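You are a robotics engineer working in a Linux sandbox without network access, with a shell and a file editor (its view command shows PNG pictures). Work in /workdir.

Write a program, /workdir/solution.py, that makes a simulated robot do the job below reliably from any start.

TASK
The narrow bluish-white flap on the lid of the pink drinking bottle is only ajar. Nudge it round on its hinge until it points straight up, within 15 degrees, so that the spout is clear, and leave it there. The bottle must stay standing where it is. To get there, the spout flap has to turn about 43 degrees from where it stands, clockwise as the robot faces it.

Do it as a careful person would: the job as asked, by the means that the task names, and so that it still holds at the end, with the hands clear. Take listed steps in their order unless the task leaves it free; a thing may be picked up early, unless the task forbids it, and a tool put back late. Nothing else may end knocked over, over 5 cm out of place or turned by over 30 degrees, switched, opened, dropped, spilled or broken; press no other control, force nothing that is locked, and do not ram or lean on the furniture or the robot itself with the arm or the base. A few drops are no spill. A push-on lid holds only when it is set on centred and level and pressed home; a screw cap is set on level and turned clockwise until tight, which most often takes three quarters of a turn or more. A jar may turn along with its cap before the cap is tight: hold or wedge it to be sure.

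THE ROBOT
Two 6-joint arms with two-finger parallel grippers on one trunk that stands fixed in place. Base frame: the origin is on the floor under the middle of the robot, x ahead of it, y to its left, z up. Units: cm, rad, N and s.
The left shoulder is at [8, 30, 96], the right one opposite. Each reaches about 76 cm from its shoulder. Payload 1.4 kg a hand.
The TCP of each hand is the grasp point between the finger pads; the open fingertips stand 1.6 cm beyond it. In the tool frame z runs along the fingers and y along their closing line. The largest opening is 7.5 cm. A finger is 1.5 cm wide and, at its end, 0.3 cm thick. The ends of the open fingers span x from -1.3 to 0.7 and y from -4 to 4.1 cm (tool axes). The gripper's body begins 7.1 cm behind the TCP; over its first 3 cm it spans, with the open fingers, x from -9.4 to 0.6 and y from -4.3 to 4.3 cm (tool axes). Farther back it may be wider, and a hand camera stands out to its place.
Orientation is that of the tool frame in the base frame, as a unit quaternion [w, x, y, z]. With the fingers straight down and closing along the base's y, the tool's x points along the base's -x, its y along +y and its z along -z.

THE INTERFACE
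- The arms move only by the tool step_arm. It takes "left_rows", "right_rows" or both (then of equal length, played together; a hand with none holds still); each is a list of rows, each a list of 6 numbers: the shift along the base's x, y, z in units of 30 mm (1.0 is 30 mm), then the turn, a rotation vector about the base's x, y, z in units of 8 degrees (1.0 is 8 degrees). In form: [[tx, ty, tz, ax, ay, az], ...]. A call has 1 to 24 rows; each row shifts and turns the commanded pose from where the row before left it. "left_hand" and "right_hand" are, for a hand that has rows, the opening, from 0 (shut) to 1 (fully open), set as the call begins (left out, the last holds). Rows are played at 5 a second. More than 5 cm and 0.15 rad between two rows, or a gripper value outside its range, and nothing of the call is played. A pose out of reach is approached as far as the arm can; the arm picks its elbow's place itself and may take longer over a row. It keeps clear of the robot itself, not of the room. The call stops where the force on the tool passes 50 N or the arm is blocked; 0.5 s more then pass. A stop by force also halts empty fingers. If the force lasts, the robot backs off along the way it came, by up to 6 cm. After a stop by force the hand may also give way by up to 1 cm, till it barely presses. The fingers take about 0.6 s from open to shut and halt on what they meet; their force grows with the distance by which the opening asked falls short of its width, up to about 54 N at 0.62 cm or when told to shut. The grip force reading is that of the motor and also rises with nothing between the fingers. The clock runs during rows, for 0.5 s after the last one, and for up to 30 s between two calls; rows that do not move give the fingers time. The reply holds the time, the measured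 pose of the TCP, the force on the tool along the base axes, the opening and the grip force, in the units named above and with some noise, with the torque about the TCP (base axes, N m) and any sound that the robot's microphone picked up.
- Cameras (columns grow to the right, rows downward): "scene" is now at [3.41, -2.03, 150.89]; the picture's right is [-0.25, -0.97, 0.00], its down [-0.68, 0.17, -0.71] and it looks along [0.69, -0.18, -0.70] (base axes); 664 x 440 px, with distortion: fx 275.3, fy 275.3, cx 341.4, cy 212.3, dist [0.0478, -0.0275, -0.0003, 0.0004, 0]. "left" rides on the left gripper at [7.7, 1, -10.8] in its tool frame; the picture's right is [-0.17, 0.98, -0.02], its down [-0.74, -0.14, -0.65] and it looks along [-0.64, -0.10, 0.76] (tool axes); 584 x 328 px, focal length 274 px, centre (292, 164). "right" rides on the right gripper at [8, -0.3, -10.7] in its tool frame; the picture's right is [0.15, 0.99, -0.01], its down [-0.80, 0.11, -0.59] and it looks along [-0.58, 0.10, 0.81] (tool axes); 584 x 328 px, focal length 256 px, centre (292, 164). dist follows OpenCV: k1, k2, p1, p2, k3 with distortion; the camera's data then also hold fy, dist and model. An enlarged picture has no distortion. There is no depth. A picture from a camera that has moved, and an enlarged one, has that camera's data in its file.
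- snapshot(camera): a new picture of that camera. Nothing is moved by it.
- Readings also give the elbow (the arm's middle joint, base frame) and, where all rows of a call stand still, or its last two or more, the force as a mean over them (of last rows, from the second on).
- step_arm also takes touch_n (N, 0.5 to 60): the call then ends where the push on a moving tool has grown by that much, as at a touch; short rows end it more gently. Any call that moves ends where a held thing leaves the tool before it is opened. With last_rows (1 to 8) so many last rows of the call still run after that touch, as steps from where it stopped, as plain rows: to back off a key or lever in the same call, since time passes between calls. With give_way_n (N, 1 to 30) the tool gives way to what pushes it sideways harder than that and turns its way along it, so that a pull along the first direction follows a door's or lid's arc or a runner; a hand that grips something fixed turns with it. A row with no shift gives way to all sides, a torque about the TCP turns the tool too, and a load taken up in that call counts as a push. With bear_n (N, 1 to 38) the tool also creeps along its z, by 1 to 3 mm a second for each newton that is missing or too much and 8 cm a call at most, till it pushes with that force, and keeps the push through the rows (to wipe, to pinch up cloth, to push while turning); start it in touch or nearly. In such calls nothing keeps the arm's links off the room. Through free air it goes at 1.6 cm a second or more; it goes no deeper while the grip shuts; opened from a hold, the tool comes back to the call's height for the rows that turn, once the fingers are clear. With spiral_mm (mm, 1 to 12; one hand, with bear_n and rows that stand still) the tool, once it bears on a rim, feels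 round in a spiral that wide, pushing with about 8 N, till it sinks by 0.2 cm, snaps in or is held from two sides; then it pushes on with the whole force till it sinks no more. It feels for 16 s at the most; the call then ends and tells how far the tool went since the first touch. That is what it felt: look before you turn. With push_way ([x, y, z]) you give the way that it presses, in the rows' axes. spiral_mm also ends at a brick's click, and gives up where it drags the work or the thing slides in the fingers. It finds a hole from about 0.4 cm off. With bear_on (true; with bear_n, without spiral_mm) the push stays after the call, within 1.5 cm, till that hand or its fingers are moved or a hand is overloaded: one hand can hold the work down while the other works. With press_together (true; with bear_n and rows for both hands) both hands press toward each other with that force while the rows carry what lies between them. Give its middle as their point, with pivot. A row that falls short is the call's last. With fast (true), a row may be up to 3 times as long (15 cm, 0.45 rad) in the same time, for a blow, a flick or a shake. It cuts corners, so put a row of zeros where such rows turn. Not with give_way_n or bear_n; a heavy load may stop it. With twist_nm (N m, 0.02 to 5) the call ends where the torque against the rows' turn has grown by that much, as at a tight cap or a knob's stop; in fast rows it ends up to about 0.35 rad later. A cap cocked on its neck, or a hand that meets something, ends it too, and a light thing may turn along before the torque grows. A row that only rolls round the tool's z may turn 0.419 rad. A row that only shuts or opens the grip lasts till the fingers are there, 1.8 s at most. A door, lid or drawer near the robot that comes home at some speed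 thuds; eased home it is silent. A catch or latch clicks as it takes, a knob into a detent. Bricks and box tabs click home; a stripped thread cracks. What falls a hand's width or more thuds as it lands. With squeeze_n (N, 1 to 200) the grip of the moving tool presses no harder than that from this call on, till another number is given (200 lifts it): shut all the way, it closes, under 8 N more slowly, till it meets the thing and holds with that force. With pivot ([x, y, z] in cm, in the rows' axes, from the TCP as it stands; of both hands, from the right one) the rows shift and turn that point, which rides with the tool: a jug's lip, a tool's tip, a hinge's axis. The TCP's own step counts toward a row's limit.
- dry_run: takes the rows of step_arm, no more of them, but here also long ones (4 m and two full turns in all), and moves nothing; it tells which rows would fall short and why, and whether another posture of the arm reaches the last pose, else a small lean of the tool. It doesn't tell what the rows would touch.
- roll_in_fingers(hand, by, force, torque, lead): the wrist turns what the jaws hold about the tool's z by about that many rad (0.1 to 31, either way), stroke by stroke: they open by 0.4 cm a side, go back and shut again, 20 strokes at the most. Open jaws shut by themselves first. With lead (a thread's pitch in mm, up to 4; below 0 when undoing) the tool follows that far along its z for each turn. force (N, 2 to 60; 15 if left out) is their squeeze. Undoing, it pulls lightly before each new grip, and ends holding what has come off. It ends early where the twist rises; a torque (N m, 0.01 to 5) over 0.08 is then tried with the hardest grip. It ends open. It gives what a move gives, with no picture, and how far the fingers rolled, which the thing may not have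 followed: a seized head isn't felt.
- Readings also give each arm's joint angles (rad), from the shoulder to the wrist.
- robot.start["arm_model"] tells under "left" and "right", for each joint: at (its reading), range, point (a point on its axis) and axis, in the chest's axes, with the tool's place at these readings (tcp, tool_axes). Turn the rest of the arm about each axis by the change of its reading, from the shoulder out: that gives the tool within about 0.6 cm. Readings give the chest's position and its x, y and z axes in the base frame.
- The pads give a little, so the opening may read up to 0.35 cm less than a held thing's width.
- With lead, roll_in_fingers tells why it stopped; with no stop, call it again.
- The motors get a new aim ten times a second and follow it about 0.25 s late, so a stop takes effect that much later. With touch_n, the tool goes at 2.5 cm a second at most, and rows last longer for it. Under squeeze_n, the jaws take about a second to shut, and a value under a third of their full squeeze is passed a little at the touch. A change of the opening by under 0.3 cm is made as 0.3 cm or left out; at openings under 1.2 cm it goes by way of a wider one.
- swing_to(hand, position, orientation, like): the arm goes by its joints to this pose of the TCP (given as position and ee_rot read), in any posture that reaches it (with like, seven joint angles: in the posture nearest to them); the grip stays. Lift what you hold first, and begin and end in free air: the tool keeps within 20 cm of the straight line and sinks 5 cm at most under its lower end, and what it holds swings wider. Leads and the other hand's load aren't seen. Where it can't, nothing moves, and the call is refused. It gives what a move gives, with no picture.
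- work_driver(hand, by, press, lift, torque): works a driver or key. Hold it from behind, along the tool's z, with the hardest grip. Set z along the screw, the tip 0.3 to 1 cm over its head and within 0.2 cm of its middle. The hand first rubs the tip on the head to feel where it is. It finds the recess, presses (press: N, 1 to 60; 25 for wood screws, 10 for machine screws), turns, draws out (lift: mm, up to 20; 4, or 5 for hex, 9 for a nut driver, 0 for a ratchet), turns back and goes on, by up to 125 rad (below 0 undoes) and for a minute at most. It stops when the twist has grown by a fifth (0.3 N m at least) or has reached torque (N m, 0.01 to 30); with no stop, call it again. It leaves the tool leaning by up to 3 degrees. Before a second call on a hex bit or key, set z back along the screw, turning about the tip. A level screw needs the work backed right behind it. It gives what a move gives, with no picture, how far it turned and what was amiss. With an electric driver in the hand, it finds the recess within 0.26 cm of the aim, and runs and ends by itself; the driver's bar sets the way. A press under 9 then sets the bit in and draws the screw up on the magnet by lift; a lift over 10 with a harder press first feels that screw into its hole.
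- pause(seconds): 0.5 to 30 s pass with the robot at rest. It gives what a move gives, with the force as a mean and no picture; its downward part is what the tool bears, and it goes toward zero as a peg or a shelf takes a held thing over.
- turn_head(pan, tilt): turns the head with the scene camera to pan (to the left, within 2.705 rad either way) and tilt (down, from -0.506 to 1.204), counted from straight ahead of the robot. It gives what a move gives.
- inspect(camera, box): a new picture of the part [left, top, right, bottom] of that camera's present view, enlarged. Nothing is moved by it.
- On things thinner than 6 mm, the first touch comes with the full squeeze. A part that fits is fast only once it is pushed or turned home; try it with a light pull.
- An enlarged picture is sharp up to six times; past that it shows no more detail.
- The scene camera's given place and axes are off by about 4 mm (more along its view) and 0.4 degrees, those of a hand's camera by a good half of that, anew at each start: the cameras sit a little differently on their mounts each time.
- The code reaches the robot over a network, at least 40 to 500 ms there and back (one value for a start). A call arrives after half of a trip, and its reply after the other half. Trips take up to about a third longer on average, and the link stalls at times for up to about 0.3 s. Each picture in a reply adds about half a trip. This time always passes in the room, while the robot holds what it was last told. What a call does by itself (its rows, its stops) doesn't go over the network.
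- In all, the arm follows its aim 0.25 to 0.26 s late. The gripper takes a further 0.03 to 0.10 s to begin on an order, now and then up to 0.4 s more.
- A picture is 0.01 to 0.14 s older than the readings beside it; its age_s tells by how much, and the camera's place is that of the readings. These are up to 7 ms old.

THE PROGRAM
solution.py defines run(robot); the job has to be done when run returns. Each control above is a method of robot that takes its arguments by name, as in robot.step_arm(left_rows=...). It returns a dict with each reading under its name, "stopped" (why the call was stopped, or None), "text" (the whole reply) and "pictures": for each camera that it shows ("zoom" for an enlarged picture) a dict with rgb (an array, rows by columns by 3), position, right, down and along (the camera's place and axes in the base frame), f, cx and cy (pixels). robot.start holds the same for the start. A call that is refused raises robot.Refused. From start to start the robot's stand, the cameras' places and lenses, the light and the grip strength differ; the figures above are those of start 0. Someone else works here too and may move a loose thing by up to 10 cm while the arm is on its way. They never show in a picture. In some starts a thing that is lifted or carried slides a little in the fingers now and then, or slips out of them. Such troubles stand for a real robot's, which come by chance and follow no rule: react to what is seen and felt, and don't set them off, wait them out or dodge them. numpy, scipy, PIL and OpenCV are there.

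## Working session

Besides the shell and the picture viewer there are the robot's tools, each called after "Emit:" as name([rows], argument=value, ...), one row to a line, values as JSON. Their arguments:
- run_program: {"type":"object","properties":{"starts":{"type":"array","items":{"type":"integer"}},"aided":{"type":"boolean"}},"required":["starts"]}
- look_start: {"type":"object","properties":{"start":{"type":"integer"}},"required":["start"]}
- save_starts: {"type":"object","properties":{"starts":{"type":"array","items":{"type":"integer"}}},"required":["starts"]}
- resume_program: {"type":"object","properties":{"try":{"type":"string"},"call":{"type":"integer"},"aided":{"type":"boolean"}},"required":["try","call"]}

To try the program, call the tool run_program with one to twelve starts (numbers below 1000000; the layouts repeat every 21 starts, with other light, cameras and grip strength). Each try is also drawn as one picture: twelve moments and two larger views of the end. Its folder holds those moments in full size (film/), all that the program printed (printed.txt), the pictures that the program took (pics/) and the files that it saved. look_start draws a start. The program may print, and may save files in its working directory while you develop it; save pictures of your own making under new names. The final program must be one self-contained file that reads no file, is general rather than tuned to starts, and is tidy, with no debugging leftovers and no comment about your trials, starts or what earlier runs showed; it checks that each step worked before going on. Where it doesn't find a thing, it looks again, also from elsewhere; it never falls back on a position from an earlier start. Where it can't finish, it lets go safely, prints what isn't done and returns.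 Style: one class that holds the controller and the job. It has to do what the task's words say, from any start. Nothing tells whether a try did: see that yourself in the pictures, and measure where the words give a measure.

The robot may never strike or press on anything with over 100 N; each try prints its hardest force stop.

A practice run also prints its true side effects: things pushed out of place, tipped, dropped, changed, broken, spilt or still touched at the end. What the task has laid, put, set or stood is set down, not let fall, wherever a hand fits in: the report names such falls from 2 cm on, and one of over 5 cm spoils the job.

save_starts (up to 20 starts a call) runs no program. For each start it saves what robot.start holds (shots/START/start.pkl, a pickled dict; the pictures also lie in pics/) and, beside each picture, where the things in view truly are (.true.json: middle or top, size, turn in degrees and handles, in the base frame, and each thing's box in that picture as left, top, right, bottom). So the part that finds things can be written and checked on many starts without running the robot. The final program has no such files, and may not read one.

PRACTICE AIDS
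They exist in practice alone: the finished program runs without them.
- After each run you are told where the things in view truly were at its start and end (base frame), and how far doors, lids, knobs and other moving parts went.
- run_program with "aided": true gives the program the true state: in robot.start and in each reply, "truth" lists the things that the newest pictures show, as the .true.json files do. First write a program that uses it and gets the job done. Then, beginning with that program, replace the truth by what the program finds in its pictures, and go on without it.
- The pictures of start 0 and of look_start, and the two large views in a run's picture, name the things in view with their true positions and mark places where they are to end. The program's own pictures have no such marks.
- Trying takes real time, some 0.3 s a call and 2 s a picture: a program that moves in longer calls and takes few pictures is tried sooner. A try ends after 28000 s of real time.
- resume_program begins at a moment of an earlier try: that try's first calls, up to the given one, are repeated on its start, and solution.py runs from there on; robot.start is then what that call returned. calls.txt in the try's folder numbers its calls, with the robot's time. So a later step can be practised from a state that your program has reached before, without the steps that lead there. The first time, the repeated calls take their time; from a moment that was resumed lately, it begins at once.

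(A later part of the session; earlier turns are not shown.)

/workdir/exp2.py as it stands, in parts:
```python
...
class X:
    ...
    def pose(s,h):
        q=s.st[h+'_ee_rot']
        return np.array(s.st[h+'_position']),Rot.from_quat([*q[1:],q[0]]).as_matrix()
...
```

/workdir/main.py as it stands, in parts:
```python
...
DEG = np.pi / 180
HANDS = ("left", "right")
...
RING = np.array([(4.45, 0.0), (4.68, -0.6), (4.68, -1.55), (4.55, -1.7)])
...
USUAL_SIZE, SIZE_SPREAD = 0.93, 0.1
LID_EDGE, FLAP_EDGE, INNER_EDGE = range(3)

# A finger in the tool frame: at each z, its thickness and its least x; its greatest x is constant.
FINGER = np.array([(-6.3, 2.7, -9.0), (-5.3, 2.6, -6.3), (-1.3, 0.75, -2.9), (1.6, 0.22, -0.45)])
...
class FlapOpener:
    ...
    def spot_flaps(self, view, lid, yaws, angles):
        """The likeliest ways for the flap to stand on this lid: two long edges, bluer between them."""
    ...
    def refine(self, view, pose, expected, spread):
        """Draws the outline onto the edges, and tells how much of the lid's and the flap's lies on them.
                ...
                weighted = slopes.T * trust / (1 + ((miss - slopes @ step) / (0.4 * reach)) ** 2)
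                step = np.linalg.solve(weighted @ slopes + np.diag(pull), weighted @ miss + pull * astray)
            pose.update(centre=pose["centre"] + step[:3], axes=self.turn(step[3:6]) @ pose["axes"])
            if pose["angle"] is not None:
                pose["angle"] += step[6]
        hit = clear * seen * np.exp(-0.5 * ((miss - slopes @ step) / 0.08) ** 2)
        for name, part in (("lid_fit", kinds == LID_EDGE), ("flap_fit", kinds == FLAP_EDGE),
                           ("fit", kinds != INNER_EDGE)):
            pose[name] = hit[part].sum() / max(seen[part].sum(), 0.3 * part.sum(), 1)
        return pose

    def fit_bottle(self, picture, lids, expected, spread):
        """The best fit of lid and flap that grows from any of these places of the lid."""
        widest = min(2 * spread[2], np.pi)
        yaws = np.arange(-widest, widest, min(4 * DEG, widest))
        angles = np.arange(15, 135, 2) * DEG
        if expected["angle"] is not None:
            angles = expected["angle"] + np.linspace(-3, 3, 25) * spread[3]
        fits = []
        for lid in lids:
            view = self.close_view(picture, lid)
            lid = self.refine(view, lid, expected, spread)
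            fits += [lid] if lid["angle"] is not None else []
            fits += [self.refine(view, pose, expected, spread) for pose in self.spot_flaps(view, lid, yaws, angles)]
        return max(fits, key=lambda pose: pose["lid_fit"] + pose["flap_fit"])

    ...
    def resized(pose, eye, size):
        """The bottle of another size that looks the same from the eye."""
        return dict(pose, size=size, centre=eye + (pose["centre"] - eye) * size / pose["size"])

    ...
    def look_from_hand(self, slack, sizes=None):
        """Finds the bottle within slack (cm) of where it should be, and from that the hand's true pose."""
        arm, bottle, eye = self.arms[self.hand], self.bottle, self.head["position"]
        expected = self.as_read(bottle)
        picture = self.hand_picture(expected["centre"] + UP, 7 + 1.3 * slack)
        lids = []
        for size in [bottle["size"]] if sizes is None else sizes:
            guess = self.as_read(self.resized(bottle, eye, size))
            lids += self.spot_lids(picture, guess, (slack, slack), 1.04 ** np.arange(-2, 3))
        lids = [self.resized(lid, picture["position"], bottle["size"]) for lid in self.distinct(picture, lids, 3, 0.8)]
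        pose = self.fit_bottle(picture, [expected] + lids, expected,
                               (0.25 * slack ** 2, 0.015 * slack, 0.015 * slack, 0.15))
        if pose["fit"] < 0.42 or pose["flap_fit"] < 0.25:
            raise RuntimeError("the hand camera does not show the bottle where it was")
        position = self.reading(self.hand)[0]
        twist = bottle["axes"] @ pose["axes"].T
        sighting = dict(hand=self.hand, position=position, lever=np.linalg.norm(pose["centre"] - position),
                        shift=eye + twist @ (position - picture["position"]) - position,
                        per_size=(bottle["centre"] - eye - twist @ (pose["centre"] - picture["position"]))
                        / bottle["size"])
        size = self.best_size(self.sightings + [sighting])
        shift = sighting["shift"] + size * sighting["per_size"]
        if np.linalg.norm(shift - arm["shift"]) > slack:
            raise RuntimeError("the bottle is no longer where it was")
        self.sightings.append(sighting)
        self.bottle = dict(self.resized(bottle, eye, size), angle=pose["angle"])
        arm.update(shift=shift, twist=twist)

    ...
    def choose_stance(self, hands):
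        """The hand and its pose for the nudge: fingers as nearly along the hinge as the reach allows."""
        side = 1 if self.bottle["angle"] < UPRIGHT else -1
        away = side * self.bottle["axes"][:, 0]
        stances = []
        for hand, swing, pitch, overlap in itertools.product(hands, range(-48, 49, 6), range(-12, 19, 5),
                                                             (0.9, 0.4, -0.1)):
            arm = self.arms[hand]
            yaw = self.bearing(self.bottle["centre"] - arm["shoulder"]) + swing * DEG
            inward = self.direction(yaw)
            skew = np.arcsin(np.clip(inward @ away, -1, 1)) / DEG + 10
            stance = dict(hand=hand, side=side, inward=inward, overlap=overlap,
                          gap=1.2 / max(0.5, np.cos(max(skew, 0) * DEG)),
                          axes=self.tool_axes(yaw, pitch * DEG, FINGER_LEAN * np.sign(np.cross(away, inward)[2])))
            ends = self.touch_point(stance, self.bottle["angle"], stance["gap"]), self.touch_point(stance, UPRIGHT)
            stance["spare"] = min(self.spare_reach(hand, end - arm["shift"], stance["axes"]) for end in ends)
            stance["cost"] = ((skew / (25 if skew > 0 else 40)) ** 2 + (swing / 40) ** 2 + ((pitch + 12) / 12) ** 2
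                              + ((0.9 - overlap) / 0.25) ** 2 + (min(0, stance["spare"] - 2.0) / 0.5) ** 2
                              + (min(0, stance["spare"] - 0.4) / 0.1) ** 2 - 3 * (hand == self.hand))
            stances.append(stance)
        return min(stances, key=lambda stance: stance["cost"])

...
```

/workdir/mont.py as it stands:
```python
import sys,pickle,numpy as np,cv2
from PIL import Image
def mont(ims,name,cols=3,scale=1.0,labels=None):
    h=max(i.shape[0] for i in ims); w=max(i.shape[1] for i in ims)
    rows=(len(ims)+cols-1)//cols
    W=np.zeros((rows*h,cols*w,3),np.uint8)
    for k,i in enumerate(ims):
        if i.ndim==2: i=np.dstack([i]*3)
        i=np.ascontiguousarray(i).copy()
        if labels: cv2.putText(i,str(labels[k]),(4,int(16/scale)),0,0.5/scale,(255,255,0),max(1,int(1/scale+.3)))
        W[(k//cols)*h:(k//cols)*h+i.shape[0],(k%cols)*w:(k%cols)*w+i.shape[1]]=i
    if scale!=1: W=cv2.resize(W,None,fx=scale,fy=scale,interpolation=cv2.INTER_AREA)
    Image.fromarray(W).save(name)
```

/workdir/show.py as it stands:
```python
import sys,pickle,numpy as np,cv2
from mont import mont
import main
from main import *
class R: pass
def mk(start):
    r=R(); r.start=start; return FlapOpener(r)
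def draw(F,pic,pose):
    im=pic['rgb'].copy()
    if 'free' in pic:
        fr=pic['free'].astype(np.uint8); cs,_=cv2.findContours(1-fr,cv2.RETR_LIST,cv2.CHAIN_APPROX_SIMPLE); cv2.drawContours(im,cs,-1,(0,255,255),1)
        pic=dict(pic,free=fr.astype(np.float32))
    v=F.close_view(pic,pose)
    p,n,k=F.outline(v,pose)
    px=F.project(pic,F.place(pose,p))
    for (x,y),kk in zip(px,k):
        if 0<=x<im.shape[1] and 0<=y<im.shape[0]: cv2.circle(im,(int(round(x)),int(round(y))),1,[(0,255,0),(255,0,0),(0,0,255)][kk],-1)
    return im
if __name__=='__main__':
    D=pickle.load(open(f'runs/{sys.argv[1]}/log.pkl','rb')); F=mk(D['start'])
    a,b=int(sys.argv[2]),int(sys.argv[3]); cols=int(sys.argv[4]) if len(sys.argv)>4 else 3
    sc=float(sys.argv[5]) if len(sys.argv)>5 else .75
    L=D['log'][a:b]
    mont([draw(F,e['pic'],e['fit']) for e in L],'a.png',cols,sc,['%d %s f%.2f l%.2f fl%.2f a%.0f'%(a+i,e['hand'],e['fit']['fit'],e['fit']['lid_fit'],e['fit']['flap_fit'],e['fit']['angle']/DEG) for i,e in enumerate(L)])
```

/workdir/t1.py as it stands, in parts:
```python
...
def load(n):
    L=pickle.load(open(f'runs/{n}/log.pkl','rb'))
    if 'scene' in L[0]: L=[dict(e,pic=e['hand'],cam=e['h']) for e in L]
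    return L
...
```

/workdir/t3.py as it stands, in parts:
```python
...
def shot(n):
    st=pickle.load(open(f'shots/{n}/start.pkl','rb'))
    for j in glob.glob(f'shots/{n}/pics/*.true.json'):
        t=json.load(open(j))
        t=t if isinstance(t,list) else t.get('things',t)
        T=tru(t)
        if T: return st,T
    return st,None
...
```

```bash
cd /workdir && python - <<'EOF'
import re
s=open('main.py').read()
s=s.replace('''            pose[name] = hit[part].sum() / max(seen[part].sum(), 0.3 * part.sum(), 1)
        return pose
''','''            pose[name] = hit[part].sum() / max(seen[part].sum(), 0.3 * part.sum(), ENOUGH_POINTS)
        return dict(pose, flap_shows=seen[kinds == FLAP_EDGE].sum() >= ENOUGH_POINTS)
''')
s=s.replace('''            fits += [self.refine(view, pose, expected, spread) for pose in self.spot_flaps(view, lid, yaws, angles)]
''','''            if lid["angle"] is None or lid["flap_shows"]:
                fits += [self.refine(view, pose, expected, spread) for pose in self.spot_flaps(view, lid, yaws, angles)]
''')
s=s.replace('''        if pose["fit"] < 0.42 or pose["flap_fit"] < 0.25:''','''        if pose["fit"] < 0.42 or (pose["flap_shows"] and pose["flap_fit"] < 0.25):''')
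s=s.replace('''        self.bottle = dict(self.resized(bottle, eye, size), angle=pose["angle"])''','''        self.bottle = dict(self.resized(bottle, eye, size), angle=(pose if pose["flap_shows"] else bottle)["angle"])''')
s=s.replace('''LID_EDGE, FLAP_EDGE, INNER_EDGE = range(3)
''','''LID_EDGE, FLAP_EDGE, INNER_EDGE = range(3)
ENOUGH_POINTS = 24          # a part with fewer points of its outline in view counts as hidden
''')
s=s.replace('''            stance["cost"] = ((skew / (25 if skew > 0 else 40)) ** 2 + (swing / 40) ** 2 + ((pitch + 12) / 12) ** 2
                              + ((0.9 - overlap) / 0.25) ** 2 + (min(0, stance["spare"] - 2.0) / 0.5) ** 2
                              + (min(0, stance["spare"] - 0.4) / 0.1) ** 2 - 3 * (hand == self.hand))
''','''            lens = np.linspace(*ends, 5) + stance["axes"] @ arm["camera"]["position"] - self.bottle["centre"]
            lens_room = np.linalg.norm(lens[:, :2], axis=1).min() - RING[:, 0].max() * self.bottle["size"]
            stance["cost"] = ((skew / (25 if skew > 0 else 40)) ** 2 + (swing / 40) ** 2 + ((pitch + 12) / 12) ** 2
                              + ((0.9 - overlap) / 0.25) ** 2 + (min(0, lens_room - 3.5) / 0.4) ** 2
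                              + (min(0, stance["spare"] - 2.0) / 0.5) ** 2
                              + (min(0, stance["spare"] - 0.4) / 0.1) ** 2 - 3 * (hand == self.hand))
''')
open('main.py','w').write(s)
EOF
cat > t4.py <<'EOF'
from t3 import *
import os
out=[]
for n in sorted(map(int,os.listdir('shots'))):
    st,T=shot(n)
    if T is None: continue
    F=mk(st); F.bottle=T
    s=F.choose_stance(HANDS)
    out.append((s['cost'],'%d L%d %s c=%s size %.2f ang %.0f skew %.0f pitch %.0f ov %.1f spare %.1f cost %.1f'%(n,n%21,s['hand'],T['centre'].round(0),T['size'],T['angle']/DEG,np.arcsin(s['inward']@T['axes'][:,0])/DEG,np.arcsin(s['axes'][2,2])/DEG,s['overlap'],s['spare'],s['cost'])))
out.sort(reverse=True)
for o in out[:24]: print(o[1])
print(len(out))
EOF
python t4.py
```

```text
108 L3 right c=[ 76.  -8. 102.] size 0.99 ang 40 skew 31 pitch 8 ov 0.4 spare 1.3 cost 11.4
45 L3 right c=[ 76.  -8. 102.] size 0.99 ang 40 skew 31 pitch 8 ov 0.4 spare 1.3 cost 11.4
66 L3 right c=[ 76.  -8. 102.] size 0.99 ang 40 skew 31 pitch 8 ov 0.4 spare 1.3 cost 11.4
171 L3 right c=[ 76.  -8. 102.] size 0.99 ang 40 skew 31 pitch 8 ov 0.4 spare 1.3 cost 11.4
24 L3 right c=[ 76.  -8. 102.] size 0.99 ang 40 skew 31 pitch 8 ov 0.4 spare 1.3 cost 11.4
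150 L3 right c=[ 76.  -8. 102.] size 0.99 ang 40 skew 31 pitch 8 ov 0.4 spare 1.3 cost 11.3
129 L3 right c=[ 76.  -8. 102.] size 0.99 ang 40 skew 31 pitch 8 ov 0.4 spare 1.3 cost 11.3
3 L3 right c=[ 76.  -8. 102.] size 0.99 ang 40 skew 31 pitch 8 ov 0.4 spare 1.3 cost 11.3
192 L3 right c=[ 76.  -8. 102.] size 0.99 ang 40 skew 31 pitch 8 ov 0.4 spare 1.3 cost 11.3
6 L6 right c=[ 77.  -4. 100.] size 0.98 ang 40 skew 29 pitch 8 ov 0.9 spare 0.9 cost 10.5
27 L6 right c=[ 77.  -4. 100.] size 0.98 ang 40 skew 29 pitch 8 ov 0.9 spare 0.9 cost 10.3
111 L6 right c=[ 77.  -4. 100.] size 0.98 ang 40 skew 23 pitch 13 ov 0.9 spare 1.0 cost 10.2
210 L0 left c=[ 75.   6. 103.] size 1.00 ang 47 skew -14 pitch 3 ov 0.9 spare 2.1 cost 1.6
21 L0 left c=[ 75.   6. 103.] size 1.00 ang 47 skew -14 pitch 3 ov 0.9 spare 2.1 cost 1.6
105 L0 left c=[ 75.   6. 103.] size 1.00 ang 47 skew -14 pitch 3 ov 0.9 spare 2.1 cost 1.6
0 L0 left c=[ 75.   6. 103.] size 1.00 ang 47 skew -14 pitch 3 ov 0.9 spare 2.1 cost 1.6
28 L7 right c=[76. -9. 89.] size 0.88 ang 40 skew 18 pitch -7 ov 0.9 spare 2.2 cost 1.5
112 L7 right c=[76. -9. 89.] size 0.88 ang 40 skew 18 pitch -7 ov 0.9 spare 2.2 cost 1.5
7 L7 right c=[76. -9. 89.] size 0.88 ang 40 skew 18 pitch -7 ov 0.9 spare 2.3 cost 1.5
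117 L12 right c=[75. -8. 97.] size 0.95 ang 44 skew 17 pitch -7 ov 0.9 spare 2.0 cost 1.3
12 L12 right c=[75. -8. 97.] size 0.95 ang 44 skew 17 pitch -7 ov 0.9 spare 2.0 cost 1.3
201 L12 right c=[75. -8. 97.] size 0.95 ang 44 skew 17 pitch -7 ov 0.9 spare 2.0 cost 1.3
199 L10 right c=[ 69. -16. 102.] size 0.99 ang 49 skew 8 pitch -12 ov 0.9 spare 2.8 cost 0.9
31 L10 right c=[ 69. -16. 102.] size 0.99 ang 49 skew 8 pitch -12 ov 0.9 spare 2.8 cost 0.9
80
```

```bash
cd /workdir && cat main.py devwrap.py > solution.py && python -c "import solution"
```

```text
(no output)
```

Emit:
run_program(starts=[3,0,4,14,17,52], aided=true)

```text
start 3: the program ran to its end; ended at 48 s after 34 calls; force stops 0; side effects: none; picture: runs/011_start3/film.png
truly, at the start (base frame, cm): spout flap middle [76.5, -7.6, 104.6], turned to 40.0 degrees (shut 0.0, open 130.0); brown pine cone middle [32.3, -44.6, 82.7], turned 50.0 degrees; white bauble middle [35.9, -47.5, 83.1], turned 50.0 degrees; round clear sticker middle [57.6, -24.7, 81.0], turned -131.0 degrees; twine ball middle [38.9, -49.6, 82.8], turned -130.0 degrees; small yellow backing sheet middle [58.5, -37.1, 80.8], its own corners [[63.9, -19.2, 80.8], [39.9, -40.0, 80.8], [53.0, -55.1, 80.8], [77.1, -34.3, 80.8]], 100% lying open; round clear sticker middle [60.6, -26.5, 81.0], turned -131.0 degrees; round clear sticker middle [62.6, -23.3, 81.0], turned -131.0 degrees; bare yellow backing sheet middle [64.2, -25.1, 80.9], its own corners [[57.9, -6.9, 80.7], [49.5, -37.6, 80.9], [70.5, -43.3, 80.9], [78.9, -12.6, 80.8]], 100% lying open; bare yellow backing sheet middle [65.2, -27.2, 80.9], its own corners [[61.6, -8.2, 80.8], [48.8, -37.3, 80.9], [68.7, -46.1, 80.9], [81.6, -17.0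, 80.8]], 100% lying open; clear lid middle [31.0, -54.8, 83.3], turned -130.0 degrees; bare yellow backing sheet middle [65.5, -27.5, 80.8], its own corners [[63.8, -8.3, 80.8], [48.2, -36.0, 80.8], [67.2, -46.7, 80.9], [82.8, -18.9, 80.8]], 100% lying open; lidded gift tray middle [31.0, -54.8, 82.9], turned -130.0 degrees; bare yellow backing sheet middle [66.1, -28.2, 80.8], its own corners [[67.2, -9.0, 80.8], [47.8, -34.2, 80.8], [65.0, -47.5, 80.8], [84.4, -22.3, 80.8]], 100% lying open; brown pine cone middle [50.9, -56.7, 82.7], turned 53.0 degrees; yellow sticker sheet middle [67.8, -21.4, 80.9], its own corners [[66.7, -2.2, 80.8], [50.3, -29.5, 81.2], [68.9, -40.7, 81.1], [85.3, -13.4, 80.8]], 100% lying open
truly, at the end (base frame, cm): spout flap middle [73.9, -5.4, 105.7], turned to 93.9 degrees (shut 0.0, open 130.0); small yellow backing sheet middle [58.5, -37.1, 80.8], its own corners [[63.9, -19.2, 80.8], [39.9, -40.0, 80.8], [53.0, -55.1, 80.8], [77.1, -34.3, 80.8]], 100% lying open; round clear sticker middle [64.5, -20.1, 81.0], turned -131.0 degrees; bare yellow backing sheet middle [64.2, -25.1, 80.9], its own corners [[57.9, -6.9, 80.7], [49.5, -37.6, 80.9], [70.5, -43.3, 80.9], [78.9, -12.6, 80.8]], 100% lying open; bare yellow backing sheet middle [65.2, -27.2, 80.9], its own corners [[61.6, -8.2, 80.8], [48.8, -37.3, 80.9], [68.7, -46.1, 80.9], [81.6, -17.0, 80.8]], 100% lying open; bare yellow backing sheet middle [65.5, -27.5, 80.8], its own corners [[63.8, -8.3, 80.8], [48.2, -36.0, 80.8], [67.2, -46.7, 80.9], [82.8, -18.9, 80.8]], 100% lying open; bare yellow backing sheet middle [66.1, -28.2, 80.8], its own corners [[67.2, -9.0, 80.8], [47.8, -34.2, 80.8], [65.0, -47.5, 80.8], [84.4, -22.3, 80.8]], 100% lying open; yellow sticker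 sheet middle [67.8, -21.4, 80.9], its own corners [[66.7, -2.2, 80.8], [50.3, -29.5, 81.2], [68.9, -40.7, 81.1], [85.3, -13.4, 80.8]], 100% lying open; clear lid middle [31.0, -54.8, 83.3], turned -130.0 degrees; pink wrist strap middle [72.0, -4.9, 89.9], its own corners [[72.8, -4.4, 97.4], [71.9, -5.8, 97.4], [72.4, -6.1, 97.2], [73.2, -4.7, 97.2]], 18% lying open; lidded gift tray middle [31.0, -54.8, 82.9], turned -130.0 degrees; pink bottle lid middle [76.4, -7.6, 92.4], turned -131.0 degrees; pink drinking bottle middle [76.4, -7.7, 90.5], turned -131.0 degrees; frosted pine cone middle [32.9, -60.5, 82.7], turned -30.0 degrees
truly, parts that move: spout flap turns from 0 (shut) to 130 (open) degrees: 40 at the start, 40 to 93.9 on the way, 93.9 at the end
Done: the flap stands at 92 degrees and the hands are clear.
right skew 28 pitch 8 ov 0.9 spare 1.0 cost 6.1 | size 0.992/0.986 moved 0.2 minfit 0.43 0.00 maxerr 0.65

start 0: the program ran to its end; ended at 50 s after 32 calls; force stops 0; side effects: none; picture: runs/011_start0/film.png
truly, at the start (base frame, cm): spout flap middle [75.2, 5.6, 105.7], turned to 47.3 degrees (shut 0.0, open 130.0); price label middle [62.0, 50.5, 81.5], turned -37.0 degrees; label backing card middle [67.2, 49.1, 81.4], turned -37.0 degrees; caution label middle [64.5, 53.7, 81.5], turned -37.0 degrees; pink drinking bottle middle [75.3, 5.9, 91.2], turned -6.0 degrees; pink bottle lid middle [75.3, 5.9, 93.0], turned -6.0 degrees
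truly, at the end (base frame, cm): spout flap middle [74.9, 2.6, 106.5], turned to 93.2 degrees (shut 0.0, open 130.0); pink bottle lid middle [75.3, 5.9, 93.0], turned -6.0 degrees; pink drinking bottle middle [75.3, 5.9, 91.2], turned -6.0 degrees; pink wrist strap middle [75.6, 0.7, 90.6], its own corners [[74.7, 1.0, 98.1], [76.3, 1.1, 98.2], [76.3, 1.6, 97.9], [74.7, 1.6, 97.9]], 18% lying open
truly, parts that move: spout flap turns from 0 (shut) to 130 (open) degrees: 47.3 at the start, 47.3 to 93.2 on the way, 93.2 at the end
Done: the flap stands at 93 degrees and the hands are clear.
left skew -5 pitch 8 ov 0.9 spare 2.0 cost -0.2 | size 1.020/1.000 moved 0.0 minfit 0.60 0.48 maxerr 0.99

start 4: the program ran to its end; ended at 54 s after 34 calls; force stops 0; side effects: none; picture: runs/011_start4/film.png
truly, at the start (base frame, cm): spout flap middle [72.3, -7.0, 89.7], turned to 40.0 degrees (shut 0.0, open 130.0); caution label middle [50.4, 28.5, 69.2], turned 30.0 degrees; price label middle [52.2, 25.5, 69.2], turned 30.0 degrees; caution label middle [54.1, 30.6, 69.2], turned 30.0 degrees; label backing card middle [55.0, 29.1, 69.2], turned 30.0 degrees; price label middle [55.9, 27.6, 69.2], turned 30.0 degrees; caution label middle [57.8, 32.8, 69.2], turned 30.0 degrees; brown pine cone middle [54.3, 43.9, 70.8], turned 167.0 degrees; misprinted price label middle [59.5, 29.7, 69.2], turned 30.0 degrees; twine ball middle [55.7, 51.0, 70.9], turned -14.0 degrees; birch log middle [58.9, 48.5, 70.9], turned -13.0 degrees; boxwood sprig middle [62.0, 45.2, 70.7], turned 77.0 degrees; birch log middle [61.0, 48.2, 70.9], turned -13.0 degrees; part-filled gift tray middle [62.7, 46.8, 71.0], turned -13.0 degrees; brown pine cone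 middle [60.6, 51.8, 70.8], turned 67.0 degrees; pink wrist strap middle [72.6, -11.5, 77.0], its own corners [[71.9, -11.2, 83.5], [73.3, -11.1, 83.5], [73.2, -10.7, 83.3], [71.9, -10.8, 83.3]], 18% lying open
truly, at the end (base frame, cm): spout flap middle [72.0, -9.8, 90.6], turned to 92.7 degrees (shut 0.0, open 130.0); caution label middle [50.4, 28.5, 69.2], turned 30.0 degrees; price label middle [52.2, 25.5, 69.2], turned 30.0 degrees; caution label middle [54.1, 30.6, 69.2], turned 30.0 degrees; label backing card middle [55.0, 29.1, 69.2], turned 30.0 degrees; price label middle [55.9, 27.6, 69.2], turned 30.0 degrees; brown pine cone middle [54.3, 43.9, 70.8], turned 167.0 degrees; caution label middle [57.8, 32.8, 69.2], turned 30.0 degrees; misprinted price label middle [59.5, 29.7, 69.2], turned 30.0 degrees; pink bottle lid middle [72.3, -7.0, 79.1], turned -6.0 degrees; twine ball middle [55.7, 51.0, 70.9], turned -14.0 degrees; birch log middle [58.9, 48.5, 70.9], turned -13.0 degrees; boxwood sprig middle [62.0, 45.2, 70.7], turned 77.0 degrees; birch log middle [61.0, 48.2, 70.9], turned -13.0 degrees; part-filled gift tray middle [62.7, 46.8, 71.0], turned -13.0 degrees; brown pine cone middle [60.6, 51.8, 70.8], turned 67.0 degrees
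truly, parts that move: spout flap turns from 0 (shut) to 130 (open) degrees: 40 at the start, 40 to 92.7 on the way, 92.7 at the end
Done: the flap stands at 92 degrees and the hands are clear.
right skew 10 pitch -12 ov 0.9 spare 2.2 cost -2.2 | size 0.855/0.863 moved 0.1 minfit 0.61 0.47 maxerr 0.77

start 14: the program ran to its end; ended at 44 s after 34 calls; force stops 0; side effects: none; picture: runs/011_start14/film.png
truly, at the start (base frame, cm): spout flap middle [73.1, 8.0, 88.8], turned to 43.2 degrees (shut 0.0, open 130.0); price label middle [51.6, 39.5, 68.3], turned -15.0 degrees; price label middle [55.6, 38.4, 68.3], turned -15.0 degrees; caution label middle [52.5, 42.9, 68.3], turned -15.0 degrees; label backing card middle [56.1, 40.1, 68.3], turned -15.0 degrees; brown pine cone middle [51.4, 48.3, 69.9], turned -130.0 degrees; caution label middle [56.5, 41.8, 68.3], turned -15.0 degrees; misprinted price label middle [59.7, 37.3, 68.3], turned -15.0 degrees; twine ball middle [45.7, 52.7, 70.0], turned 50.0 degrees; birch log middle [49.3, 54.4, 70.0], turned 50.0 degrees; brown pine cone middle [47.2, 57.4, 69.9], turned 130.0 degrees; birch log middle [50.5, 56.2, 70.0], turned 50.0 degrees; boxwood sprig middle [53.6, 55.8, 69.8], turned 140.0 degrees; part-filled gift tray middle [52.5, 57.1, 70.1], turned 50.0 degrees; pink bottle lid middle [73.2, 8.0, 78.2], turned 6.0 degrees; pink drinking bottle middle [73.2, 8.0, 76.6], turned 6.0 degrees
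truly, at the end (base frame, cm): spout flap middle [73.4, 5.3, 89.6], turned to 92.1 degrees (shut 0.0, open 130.0); price label middle [51.6, 39.5, 68.3], turned -15.0 degrees; pink bottle lid middle [73.2, 8.1, 78.2], turned 6.0 degrees; price label middle [55.6, 38.4, 68.3], turned -15.0 degrees; caution label middle [52.5, 42.9, 68.3], turned -15.0 degrees; label backing card middle [56.1, 40.1, 68.3], turned -15.0 degrees; misprinted price label middle [59.7, 37.3, 68.3], turned -15.0 degrees; brown pine cone middle [51.4, 48.3, 69.9], turned -130.0 degrees
truly, parts that move: spout flap turns from 0 (shut) to 130 (open) degrees: 43.2 at the start, 43.2 to 92.1 on the way, 92.1 at the end
Done: the flap stands at 91 degrees and the hands are clear.
left skew -17 pitch -12 ov 0.9 spare 6.5 cost -2.9 | size 0.845/0.848 moved 0.1 minfit 0.78 0.72 maxerr 0.38

start 17: the program ran to its end; ended at 45 s after 32 calls; force stops 0; side effects: none; picture: runs/011_start17/film.png
truly, at the start (base frame, cm): spout flap middle [73.2, 6.0, 89.9], turned to 50.2 degrees (shut 0.0, open 130.0); price label middle [55.6, 37.0, 68.9], turned 9.0 degrees; caution label middle [55.0, 40.5, 68.9], turned 9.0 degrees; brown pine cone middle [49.6, 48.8, 70.4], turned -160.0 degrees; price label middle [59.8, 37.7, 68.9], turned 9.0 degrees; label backing card middle [59.5, 39.4, 68.8], turned 9.0 degrees; twine ball middle [46.9, 55.6, 70.6], turned 19.0 degrees; misprinted price label middle [64.0, 38.3, 68.9], turned 9.0 degrees; birch log middle [51.0, 55.2, 70.6], turned 20.0 degrees; boxwood sprig middle [55.4, 54.2, 70.4], turned 110.0 degrees; birch log middle [52.9, 56.1, 70.6], turned 20.0 degrees; part-filled gift tray middle [55.1, 55.9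, 70.7], turned 20.0 degrees; brown pine cone middle [50.6, 58.9, 70.4], turned 100.0 degrees; pink bottle lid middle [73.2, 6.4, 78.8], turned 7.0 degrees; white bauble middle [61.3, 60.6, 70.8], turned -160.0 degrees; pink drinking bottle middle [73.2, 6.4, 77.3], turned 7.0 degrees
truly, at the end (base frame, cm): spout flap middle [73.5, 3.6, 90.4], turned to 92.2 degrees (shut 0.0, open 130.0); pink bottle lid middle [73.2, 6.4, 78.8], turned 6.0 degrees; price label middle [55.6, 37.0, 68.9], turned 9.0 degrees; caution label middle [55.0, 40.5, 68.9], turned 9.0 degrees; price label middle [59.8, 37.7, 68.9], turned 9.0 degrees; label backing card middle [59.5, 39.4, 68.8], turned 9.0 degrees; brown pine cone middle [49.6, 48.8, 70.4], turned -160.0 degrees
truly, parts that move: spout flap turns from 0 (shut) to 130 (open) degrees: 50.2 at the start, 50.2 to 92.2 on the way, 92.2 at the end
Done: the flap stands at 91 degrees and the hands are clear.
left skew -19 pitch -12 ov 0.9 spare 5.6 cost -2.9 | size 0.856/0.863 moved 0.1 minfit 0.76 0.70 maxerr 0.33

start 52: the program ran to its end; ended at 54 s after 32 calls; force stops 0; side effects: none; picture: runs/011_start52/film.png
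truly, at the start (base frame, cm): spout flap middle [68.5, -15.6, 105.4], turned to 49.2 degrees (shut 0.0, open 130.0); round clear sticker middle [48.8, -31.6, 81.3], turned -135.0 degrees; round clear sticker middle [50.9, -28.5, 81.3], turned -135.0 degrees; round clear sticker middle [51.7, -33.6, 81.3], turned -135.0 degrees; round clear sticker middle [53.8, -30.5, 81.3], turned -135.0 degrees; round clear sticker middle [53.1, -25.4, 81.3], turned -135.0 degrees; bare yellow backing sheet middle [55.3, -32.5, 81.2], its own corners [[50.3, -13.9, 81.0], [39.8, -44.0, 81.3], [60.4, -51.2, 81.2], [70.9, -21.0, 81.1]], 100% lying open; round clear sticker middle [56.0, -27.5, 81.3], turned -135.0 degrees; small yellow backing sheet middle [48.7, -44.1, 81.1], its own corners [[55.5, -26.5, 81.1], [30.0, -45.6, 81.1], [42.0, -61.7, 81.1], [67.5, -42.6, 81.1]], 100% lying open; bare yellow backing sheet middle [56.2, -34.6, 81.2], its own corners [[54.0, -15.4, 81.1], [39.1, -43.6, 81.2], [58.4, -53.8, 81.2], [73.3, -25.6, 81.1]], 100% lying open; bare yellow backing sheet middle [56.4, -34.9, 81.2], its own corners [[56.1, -15.6, 81.1], [38.6, -42.3, 81.2], [56.8, -54.3, 81.2], [74.3, -27.6, 81.1]], 100% lying open; bare yellow backing sheet middle [57.0, -35.7, 81.1], its own corners [[59.5, -16.6, 81.1], [38.3, -40.4, 81.1], [54.6, -54.9, 81.1], [75.8, -31.1, 81.1]], 100% lying open; yellow sticker sheet middle [59.2, -29.0, 81.2], its own corners [[59.4, -9.7, 81.1], [41.1, -35.8, 81.5], [59.0, -48.4, 81.5], [77.3, -22.2, 81.1]], 100% lying open; pink wrist strap middle [64.6, -12.9, 90.2], its own corners [[65.4, -12.4, 97.8], [64.4, -13.7, 97.8], [64.9, -14.0, 97.6], [65.8, -12.7, 97.6]], 18% lying open; pink drinking bottle middle [68.8, -15.9, 90.9], turned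 -135.0 degrees; birch log middle [24.1, -59.9, 83.1], turned -130.0 degrees
truly, at the end (base frame, cm): spout flap middle [66.6, -13.6, 106.1], turned to 91.2 degrees (shut 0.0, open 130.0); bare yellow backing sheet middle [55.3, -32.5, 81.2], its own corners [[50.3, -13.9, 81.0], [39.8, -44.0, 81.3], [60.4, -51.2, 81.2], [70.9, -21.0, 81.1]], 100% lying open; bare yellow backing sheet middle [56.2, -34.6, 81.2], its own corners [[54.0, -15.4, 81.1], [39.1, -43.6, 81.2], [58.4, -53.8, 81.2], [73.3, -25.6, 81.1]], 100% lying open; bare yellow backing sheet middle [56.4, -34.9, 81.2], its own corners [[56.1, -15.6, 81.1], [38.6, -42.3, 81.2], [56.8, -54.3, 81.2], [74.3, -27.6, 81.1]], 100% lying open; yellow sticker sheet middle [59.2, -29.0, 81.2], its own corners [[59.4, -9.7, 81.1], [41.1, -35.8, 81.5], [59.0, -48.4, 81.5], [77.3, -22.2, 81.1]], 100% lying open; bare yellow backing sheet middle [57.0, -35.7, 81.1], its own corners [[59.5, -16.6, 81.1], [38.3, -40.4, 81.1], [54.6, -54.9, 81.1], [75.8, -31.1, 81.1]], 100% lying open; small yellow backing sheet middle [48.7, -44.1, 81.1], its own corners [[55.5, -26.5, 81.1], [30.0, -45.6, 81.1], [42.0, -61.7, 81.1], [67.5, -42.6, 81.1]], 100% lying open; pink wrist strap middle [64.6, -12.9, 90.2], its own corners [[65.4, -12.4, 97.8], [64.4, -13.7, 97.8], [64.9, -14.0, 97.6], [65.8, -12.7, 97.6]], 18% lying open; pink bottle lid middle [68.8, -15.9, 92.7], turned -135.0 degrees; pink drinking bottle middle [68.7, -15.9, 90.9], turned -135.0 degrees; brown pine cone middle [39.8, -63.1, 83.0], turned 49.0 degrees; sealed gift box middle [69.1, -56.0, 96.9], turned -132.0 degrees; sealed gift box middle [68.4, -56.0, 92.4], turned -136.0 degrees; sealed gift box middle [69.0, -56.8, 101.4], turned -133.0 degrees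; sealed gift box middle [69.6, -56.8, 106.0], turned -137.0 degrees; white bauble middle [43.4, -66.1, 83.4], turned 49.0 degrees
truly, parts that move: spout flap turns from 0 (shut) to 130 (open) degrees: 49.2 at the start, 49.2 to 91.2 on the way, 91.2 at the end
Done: the flap stands at 90 degrees and the hands are clear.
right skew 7 pitch -12 ov 0.9 spare 2.9 cost -2.2 | size 0.986/0.996 moved 0.1 minfit 0.66 0.58 maxerr 0.52
```

```bash
cd /workdir && tail -32 runs/011_start3/log.txt && python show.py 011_start3 9 18 3 0.7
```

```text
   hand fit 0.75 lid 0.80 flap 0.71 ang 39.8 true 40.0 moved 0.0 dyaw -0.8
      size 0.993 (0.995) shift [-0.44  0.36 -0.4 ] twist [ 1.1  1.5 -2.3] tcp [ -0.95 -11.5    0.14]
stance right skew 28 pitch 8 ov 0.9 spare 1.0 cost 6.1
t 20.2 right [ 72.35 -13.67 104.96] err [ 0.09 -0.04  0.05]
   hand fit 0.79 lid 0.84 flap 0.72 ang 39.7 true 40.0 moved 0.0 dyaw -0.7
      size 0.991 (0.995) shift [-0.42  0.33 -0.37] twist [ 1.4  1.4 -2.4] tcp [ 1.25 -7.11  3.48]
t 22.5 right [ 74.56 -12.84 105.  ] err [0.06 0.04 0.06]
   hand fit 0.79 lid 0.81 flap 0.75 ang 39.9 true 40.0 moved 0.0 dyaw -0.6
      size 0.991 (0.995) shift [-0.51  0.22 -0.46] twist [ 1.7  1.2 -2.5] tcp [ 2.23 -5.07  3.41]
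t 24.8 right [ 76.98 -11.92 105.13] err [-0.01  0.05  0.06]
   hand fit 0.81 lid 0.80 flap 0.71 ang 40.1 true 40.0 moved 0.0 dyaw -0.6
      size 0.991 (0.995) shift [-0.56  0.08 -0.56] twist [ 1.7  1.  -2.5] tcp [ 3.36 -2.9   3.44]
t 26.9 right [ 79.39 -10.99 105.22] err [0.02 0.02 0.05]
   hand fit 0.77 lid 0.77 flap 0.00 ang 39.9 true 40.0 moved 0.0 dyaw -0.6
      size 0.991 (0.995) shift [-0.58 -0.02 -0.64] twist [ 1.7  0.6 -2.5] tcp [ 4.54 -0.66  3.45]
t 29.2 right [ 78.53 -10.04 105.29] err [ 0.05 -0.05 -0.46]
t 31.7 right [ 77.5   -9.06 106.42] err [ 0.11 -0.04 -0.22]
   hand fit 0.43 lid 0.41 flap 0.46 ang 53.0 true 49.0 moved 0.0 dyaw -0.6
      size 0.993 (0.997) shift [-1.12 -0.07 -0.12] twist [ 1.8  1.  -2.5] tcp [ 1.47 -1.07  5.02]
t 34.0 right [ 77.15  -8.   106.67] err [ 0.07 -0.08 -0.33]
   hand fit 0.72 lid 0.73 flap 0.28 ang 59.7 true 58.5 moved 0.2 dyaw -0.7
      size 0.993 (0.992) shift [-0.27 -0.27 -0.87] twist [ 2.1  0.7 -2.4] tcp [ 1.25 -0.14  4.39]
t 36.8 right [ 76.12  -7.65 107.94] err [0.   0.03 0.65]
   hand fit 0.81 lid 0.84 flap 0.79 ang 77.5 true 77.8 moved 0.0 dyaw -0.4
      size 0.993 (0.990) shift [-0.23  0.06 -0.75] twist [ 2.   1.1 -2.6] tcp [-0.05 -0.3   6.75]
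t 39.7 right [ 74.64  -6.62 107.99] err [-0.04  0.09 -0.11]
   hand fit 0.85 lid 0.87 flap 0.83 ang 92.3 true 93.6 moved 0.0 dyaw -0.3
      size 0.992 (0.986) shift [-0.14  0.14 -0.69] twist [ 2.   1.6 -2.7] tcp [-1.87 -0.41  6.09]
t 42.2 right [ 76.14  -7.99 107.88] err [ 0.09 -0.07  0.43]
t 44.2 right [ 67.69 -10.89 108.81] err [ 0.06  0.   -0.17]
t 47.9 right [ 37.54 -20.54 100.99] err [-0.09  0.15  0.58]
   head fit 0.76 lid 0.79 flap 0.74 ang 92.0 true 93.9 moved 0.0 dyaw -4.2
```

View /workdir/a.png

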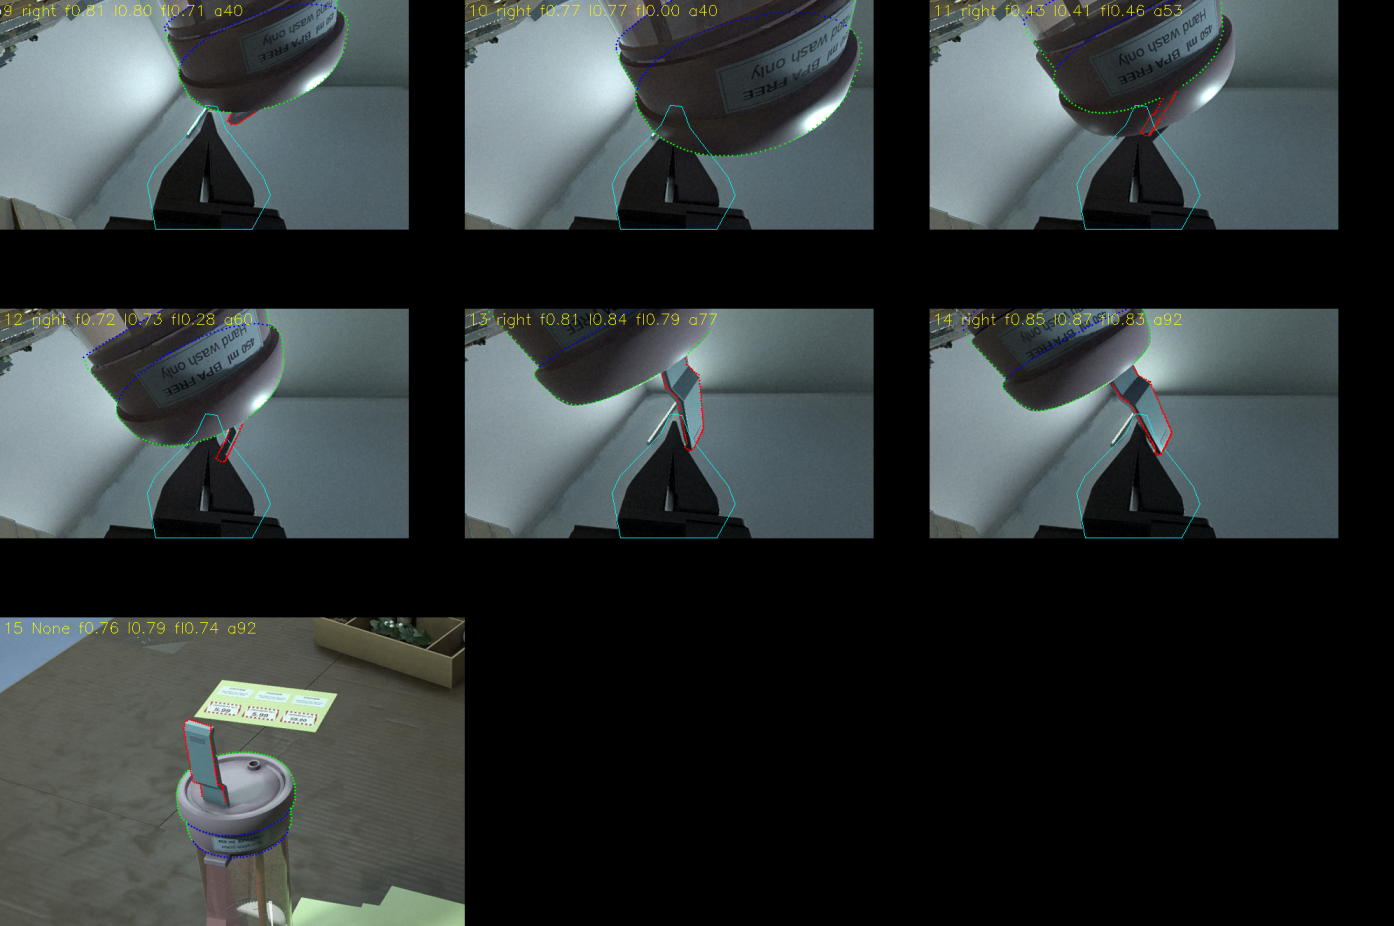

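```bash
cd /workdir && python - <<'EOF'
s=open('main.py').read()
s=s.replace('''            fits += [lid] if lid["angle"] is not None else []
            if lid["angle"] is None or lid["flap_shows"]:
''','''            if lid["angle"] is not None:
                fits.append(lid if lid["flap_shows"] else dict(lid, flap_fit=lid["lid_fit"]))
            if lid["angle"] is None or lid["flap_shows"]:
''')
s=s.replace('''        """The best fit of lid and flap that grows from any of these places of the lid."""''','''        """The best fit that grows from any of these places of the lid. A hidden flap is left out of it."""''')
s=s.replace('''        if pose["fit"] < 0.42 or (pose["flap_shows"] and pose["flap_fit"] < 0.25):''','''        if pose["fit"] < 0.42 or pose["flap_fit"] < 0.25:''')
open('main.py','w').write(s)
EOF
cat > replay.py <<'EOF'
from show import *
import time
from multiprocessing import Pool
cv2.setNumThreads(1)
def go(n):
    D=pickle.load(open(f'runs/{n}/log.pkl','rb')); F=mk(D['start']); o=[];t=time.time()
    for i,e in enumerate(D['log']):
        if not e['hand']: continue
        pic=dict(e['pic'],free=e['pic']['free'].astype(np.float32))
        p=F.fit_bottle(pic,e['lids'],e['expected'],e['spread'])
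        o.append('%.2f/%.2f%s%+.0f'%(p['fit'],p['flap_fit'],' ' if p['flap_shows'] else 'H',(p['angle']-e['T']['angle'])/DEG if e['T'] else 0))
    return n+' '+' | '.join(o)+' %.1fs'%(time.time()-t)
if __name__=='__main__':
    with Pool(4) as P:
        for r in P.map(go,sys.argv[1:]): print(r)
EOF
nproc; python replay.py $(ls runs | grep -E '^011')
```

```text
2
011_start0 0.64/0.48 +2 | 0.66/0.49 +3 | 0.66/0.48 +3 | 0.60/0.60 +3 | 0.77/0.73 +2 | 0.78/0.76 +2 | 0.70/0.63 +5 | 0.77/0.66 +3 | 0.76/0.58 +1 | 0.75/0.61 -3 | 0.76/0.67 -3 9.5s
011_start14 0.78/0.72 +1 | 0.82/0.79 +0 | 0.83/0.82 +0 | 0.82/0.81 -0 | 0.82/0.80 -0 | 0.81/0.78 +0 | 0.82/0.78 +0 | 0.80/0.75 +1 | 0.85/0.82 +0 | 0.83/0.79 -0 | 0.82/0.80 -1 | 0.82/0.80 -1 9.2s
011_start17 0.76/0.70 +0 | 0.79/0.73 -0 | 0.82/0.79 +0 | 0.79/0.76 -0 | 0.78/0.76 -0 | 0.82/0.73 -0 | 0.81/0.76 -0 | 0.81/0.71 +1 | 0.83/0.76 -1 | 0.87/0.84 -2 | 0.89/0.90 -2 8.9s
011_start3 0.66/0.62 +1 | 0.70/0.62 +1 | 0.75/0.71 -0 | 0.79/0.72 -0 | 0.79/0.75 -0 | 0.81/0.80H+0 | 0.77/0.77H-0 | 0.79/0.79H+1 | 0.72/0.73H+1 | 0.81/0.79 -0 | 0.85/0.83 -1 7.7s
011_start4 0.77/0.81 -1 | 0.64/0.57 +1 | 0.61/0.47 -2 | 0.70/0.62 +1 | 0.74/0.70 +1 | 0.70/0.62 -1 | 0.74/0.65 +1 | 0.78/0.73 -0 | 0.83/0.84 -1 | 0.84/0.87 -1 | 0.85/0.85 -1 | 0.85/0.81 -1 5.6s
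011_start52 0.75/0.75 +1 | 0.72/0.80 -0 | 0.66/0.63 -0 | 0.70/0.64 -1 | 0.70/0.58 -1 | 0.74/0.67 -1 | 0.79/0.75 -1 | 0.79/0.72 +0 | 0.83/0.81 -1 | 0.84/0.87 -1 | 0.86/0.89 -0 4.6s
```

```bash
cd /workdir && cat main.py devwrap.py > solution.py && python -c "import solution"
```

```text
(no output)
```

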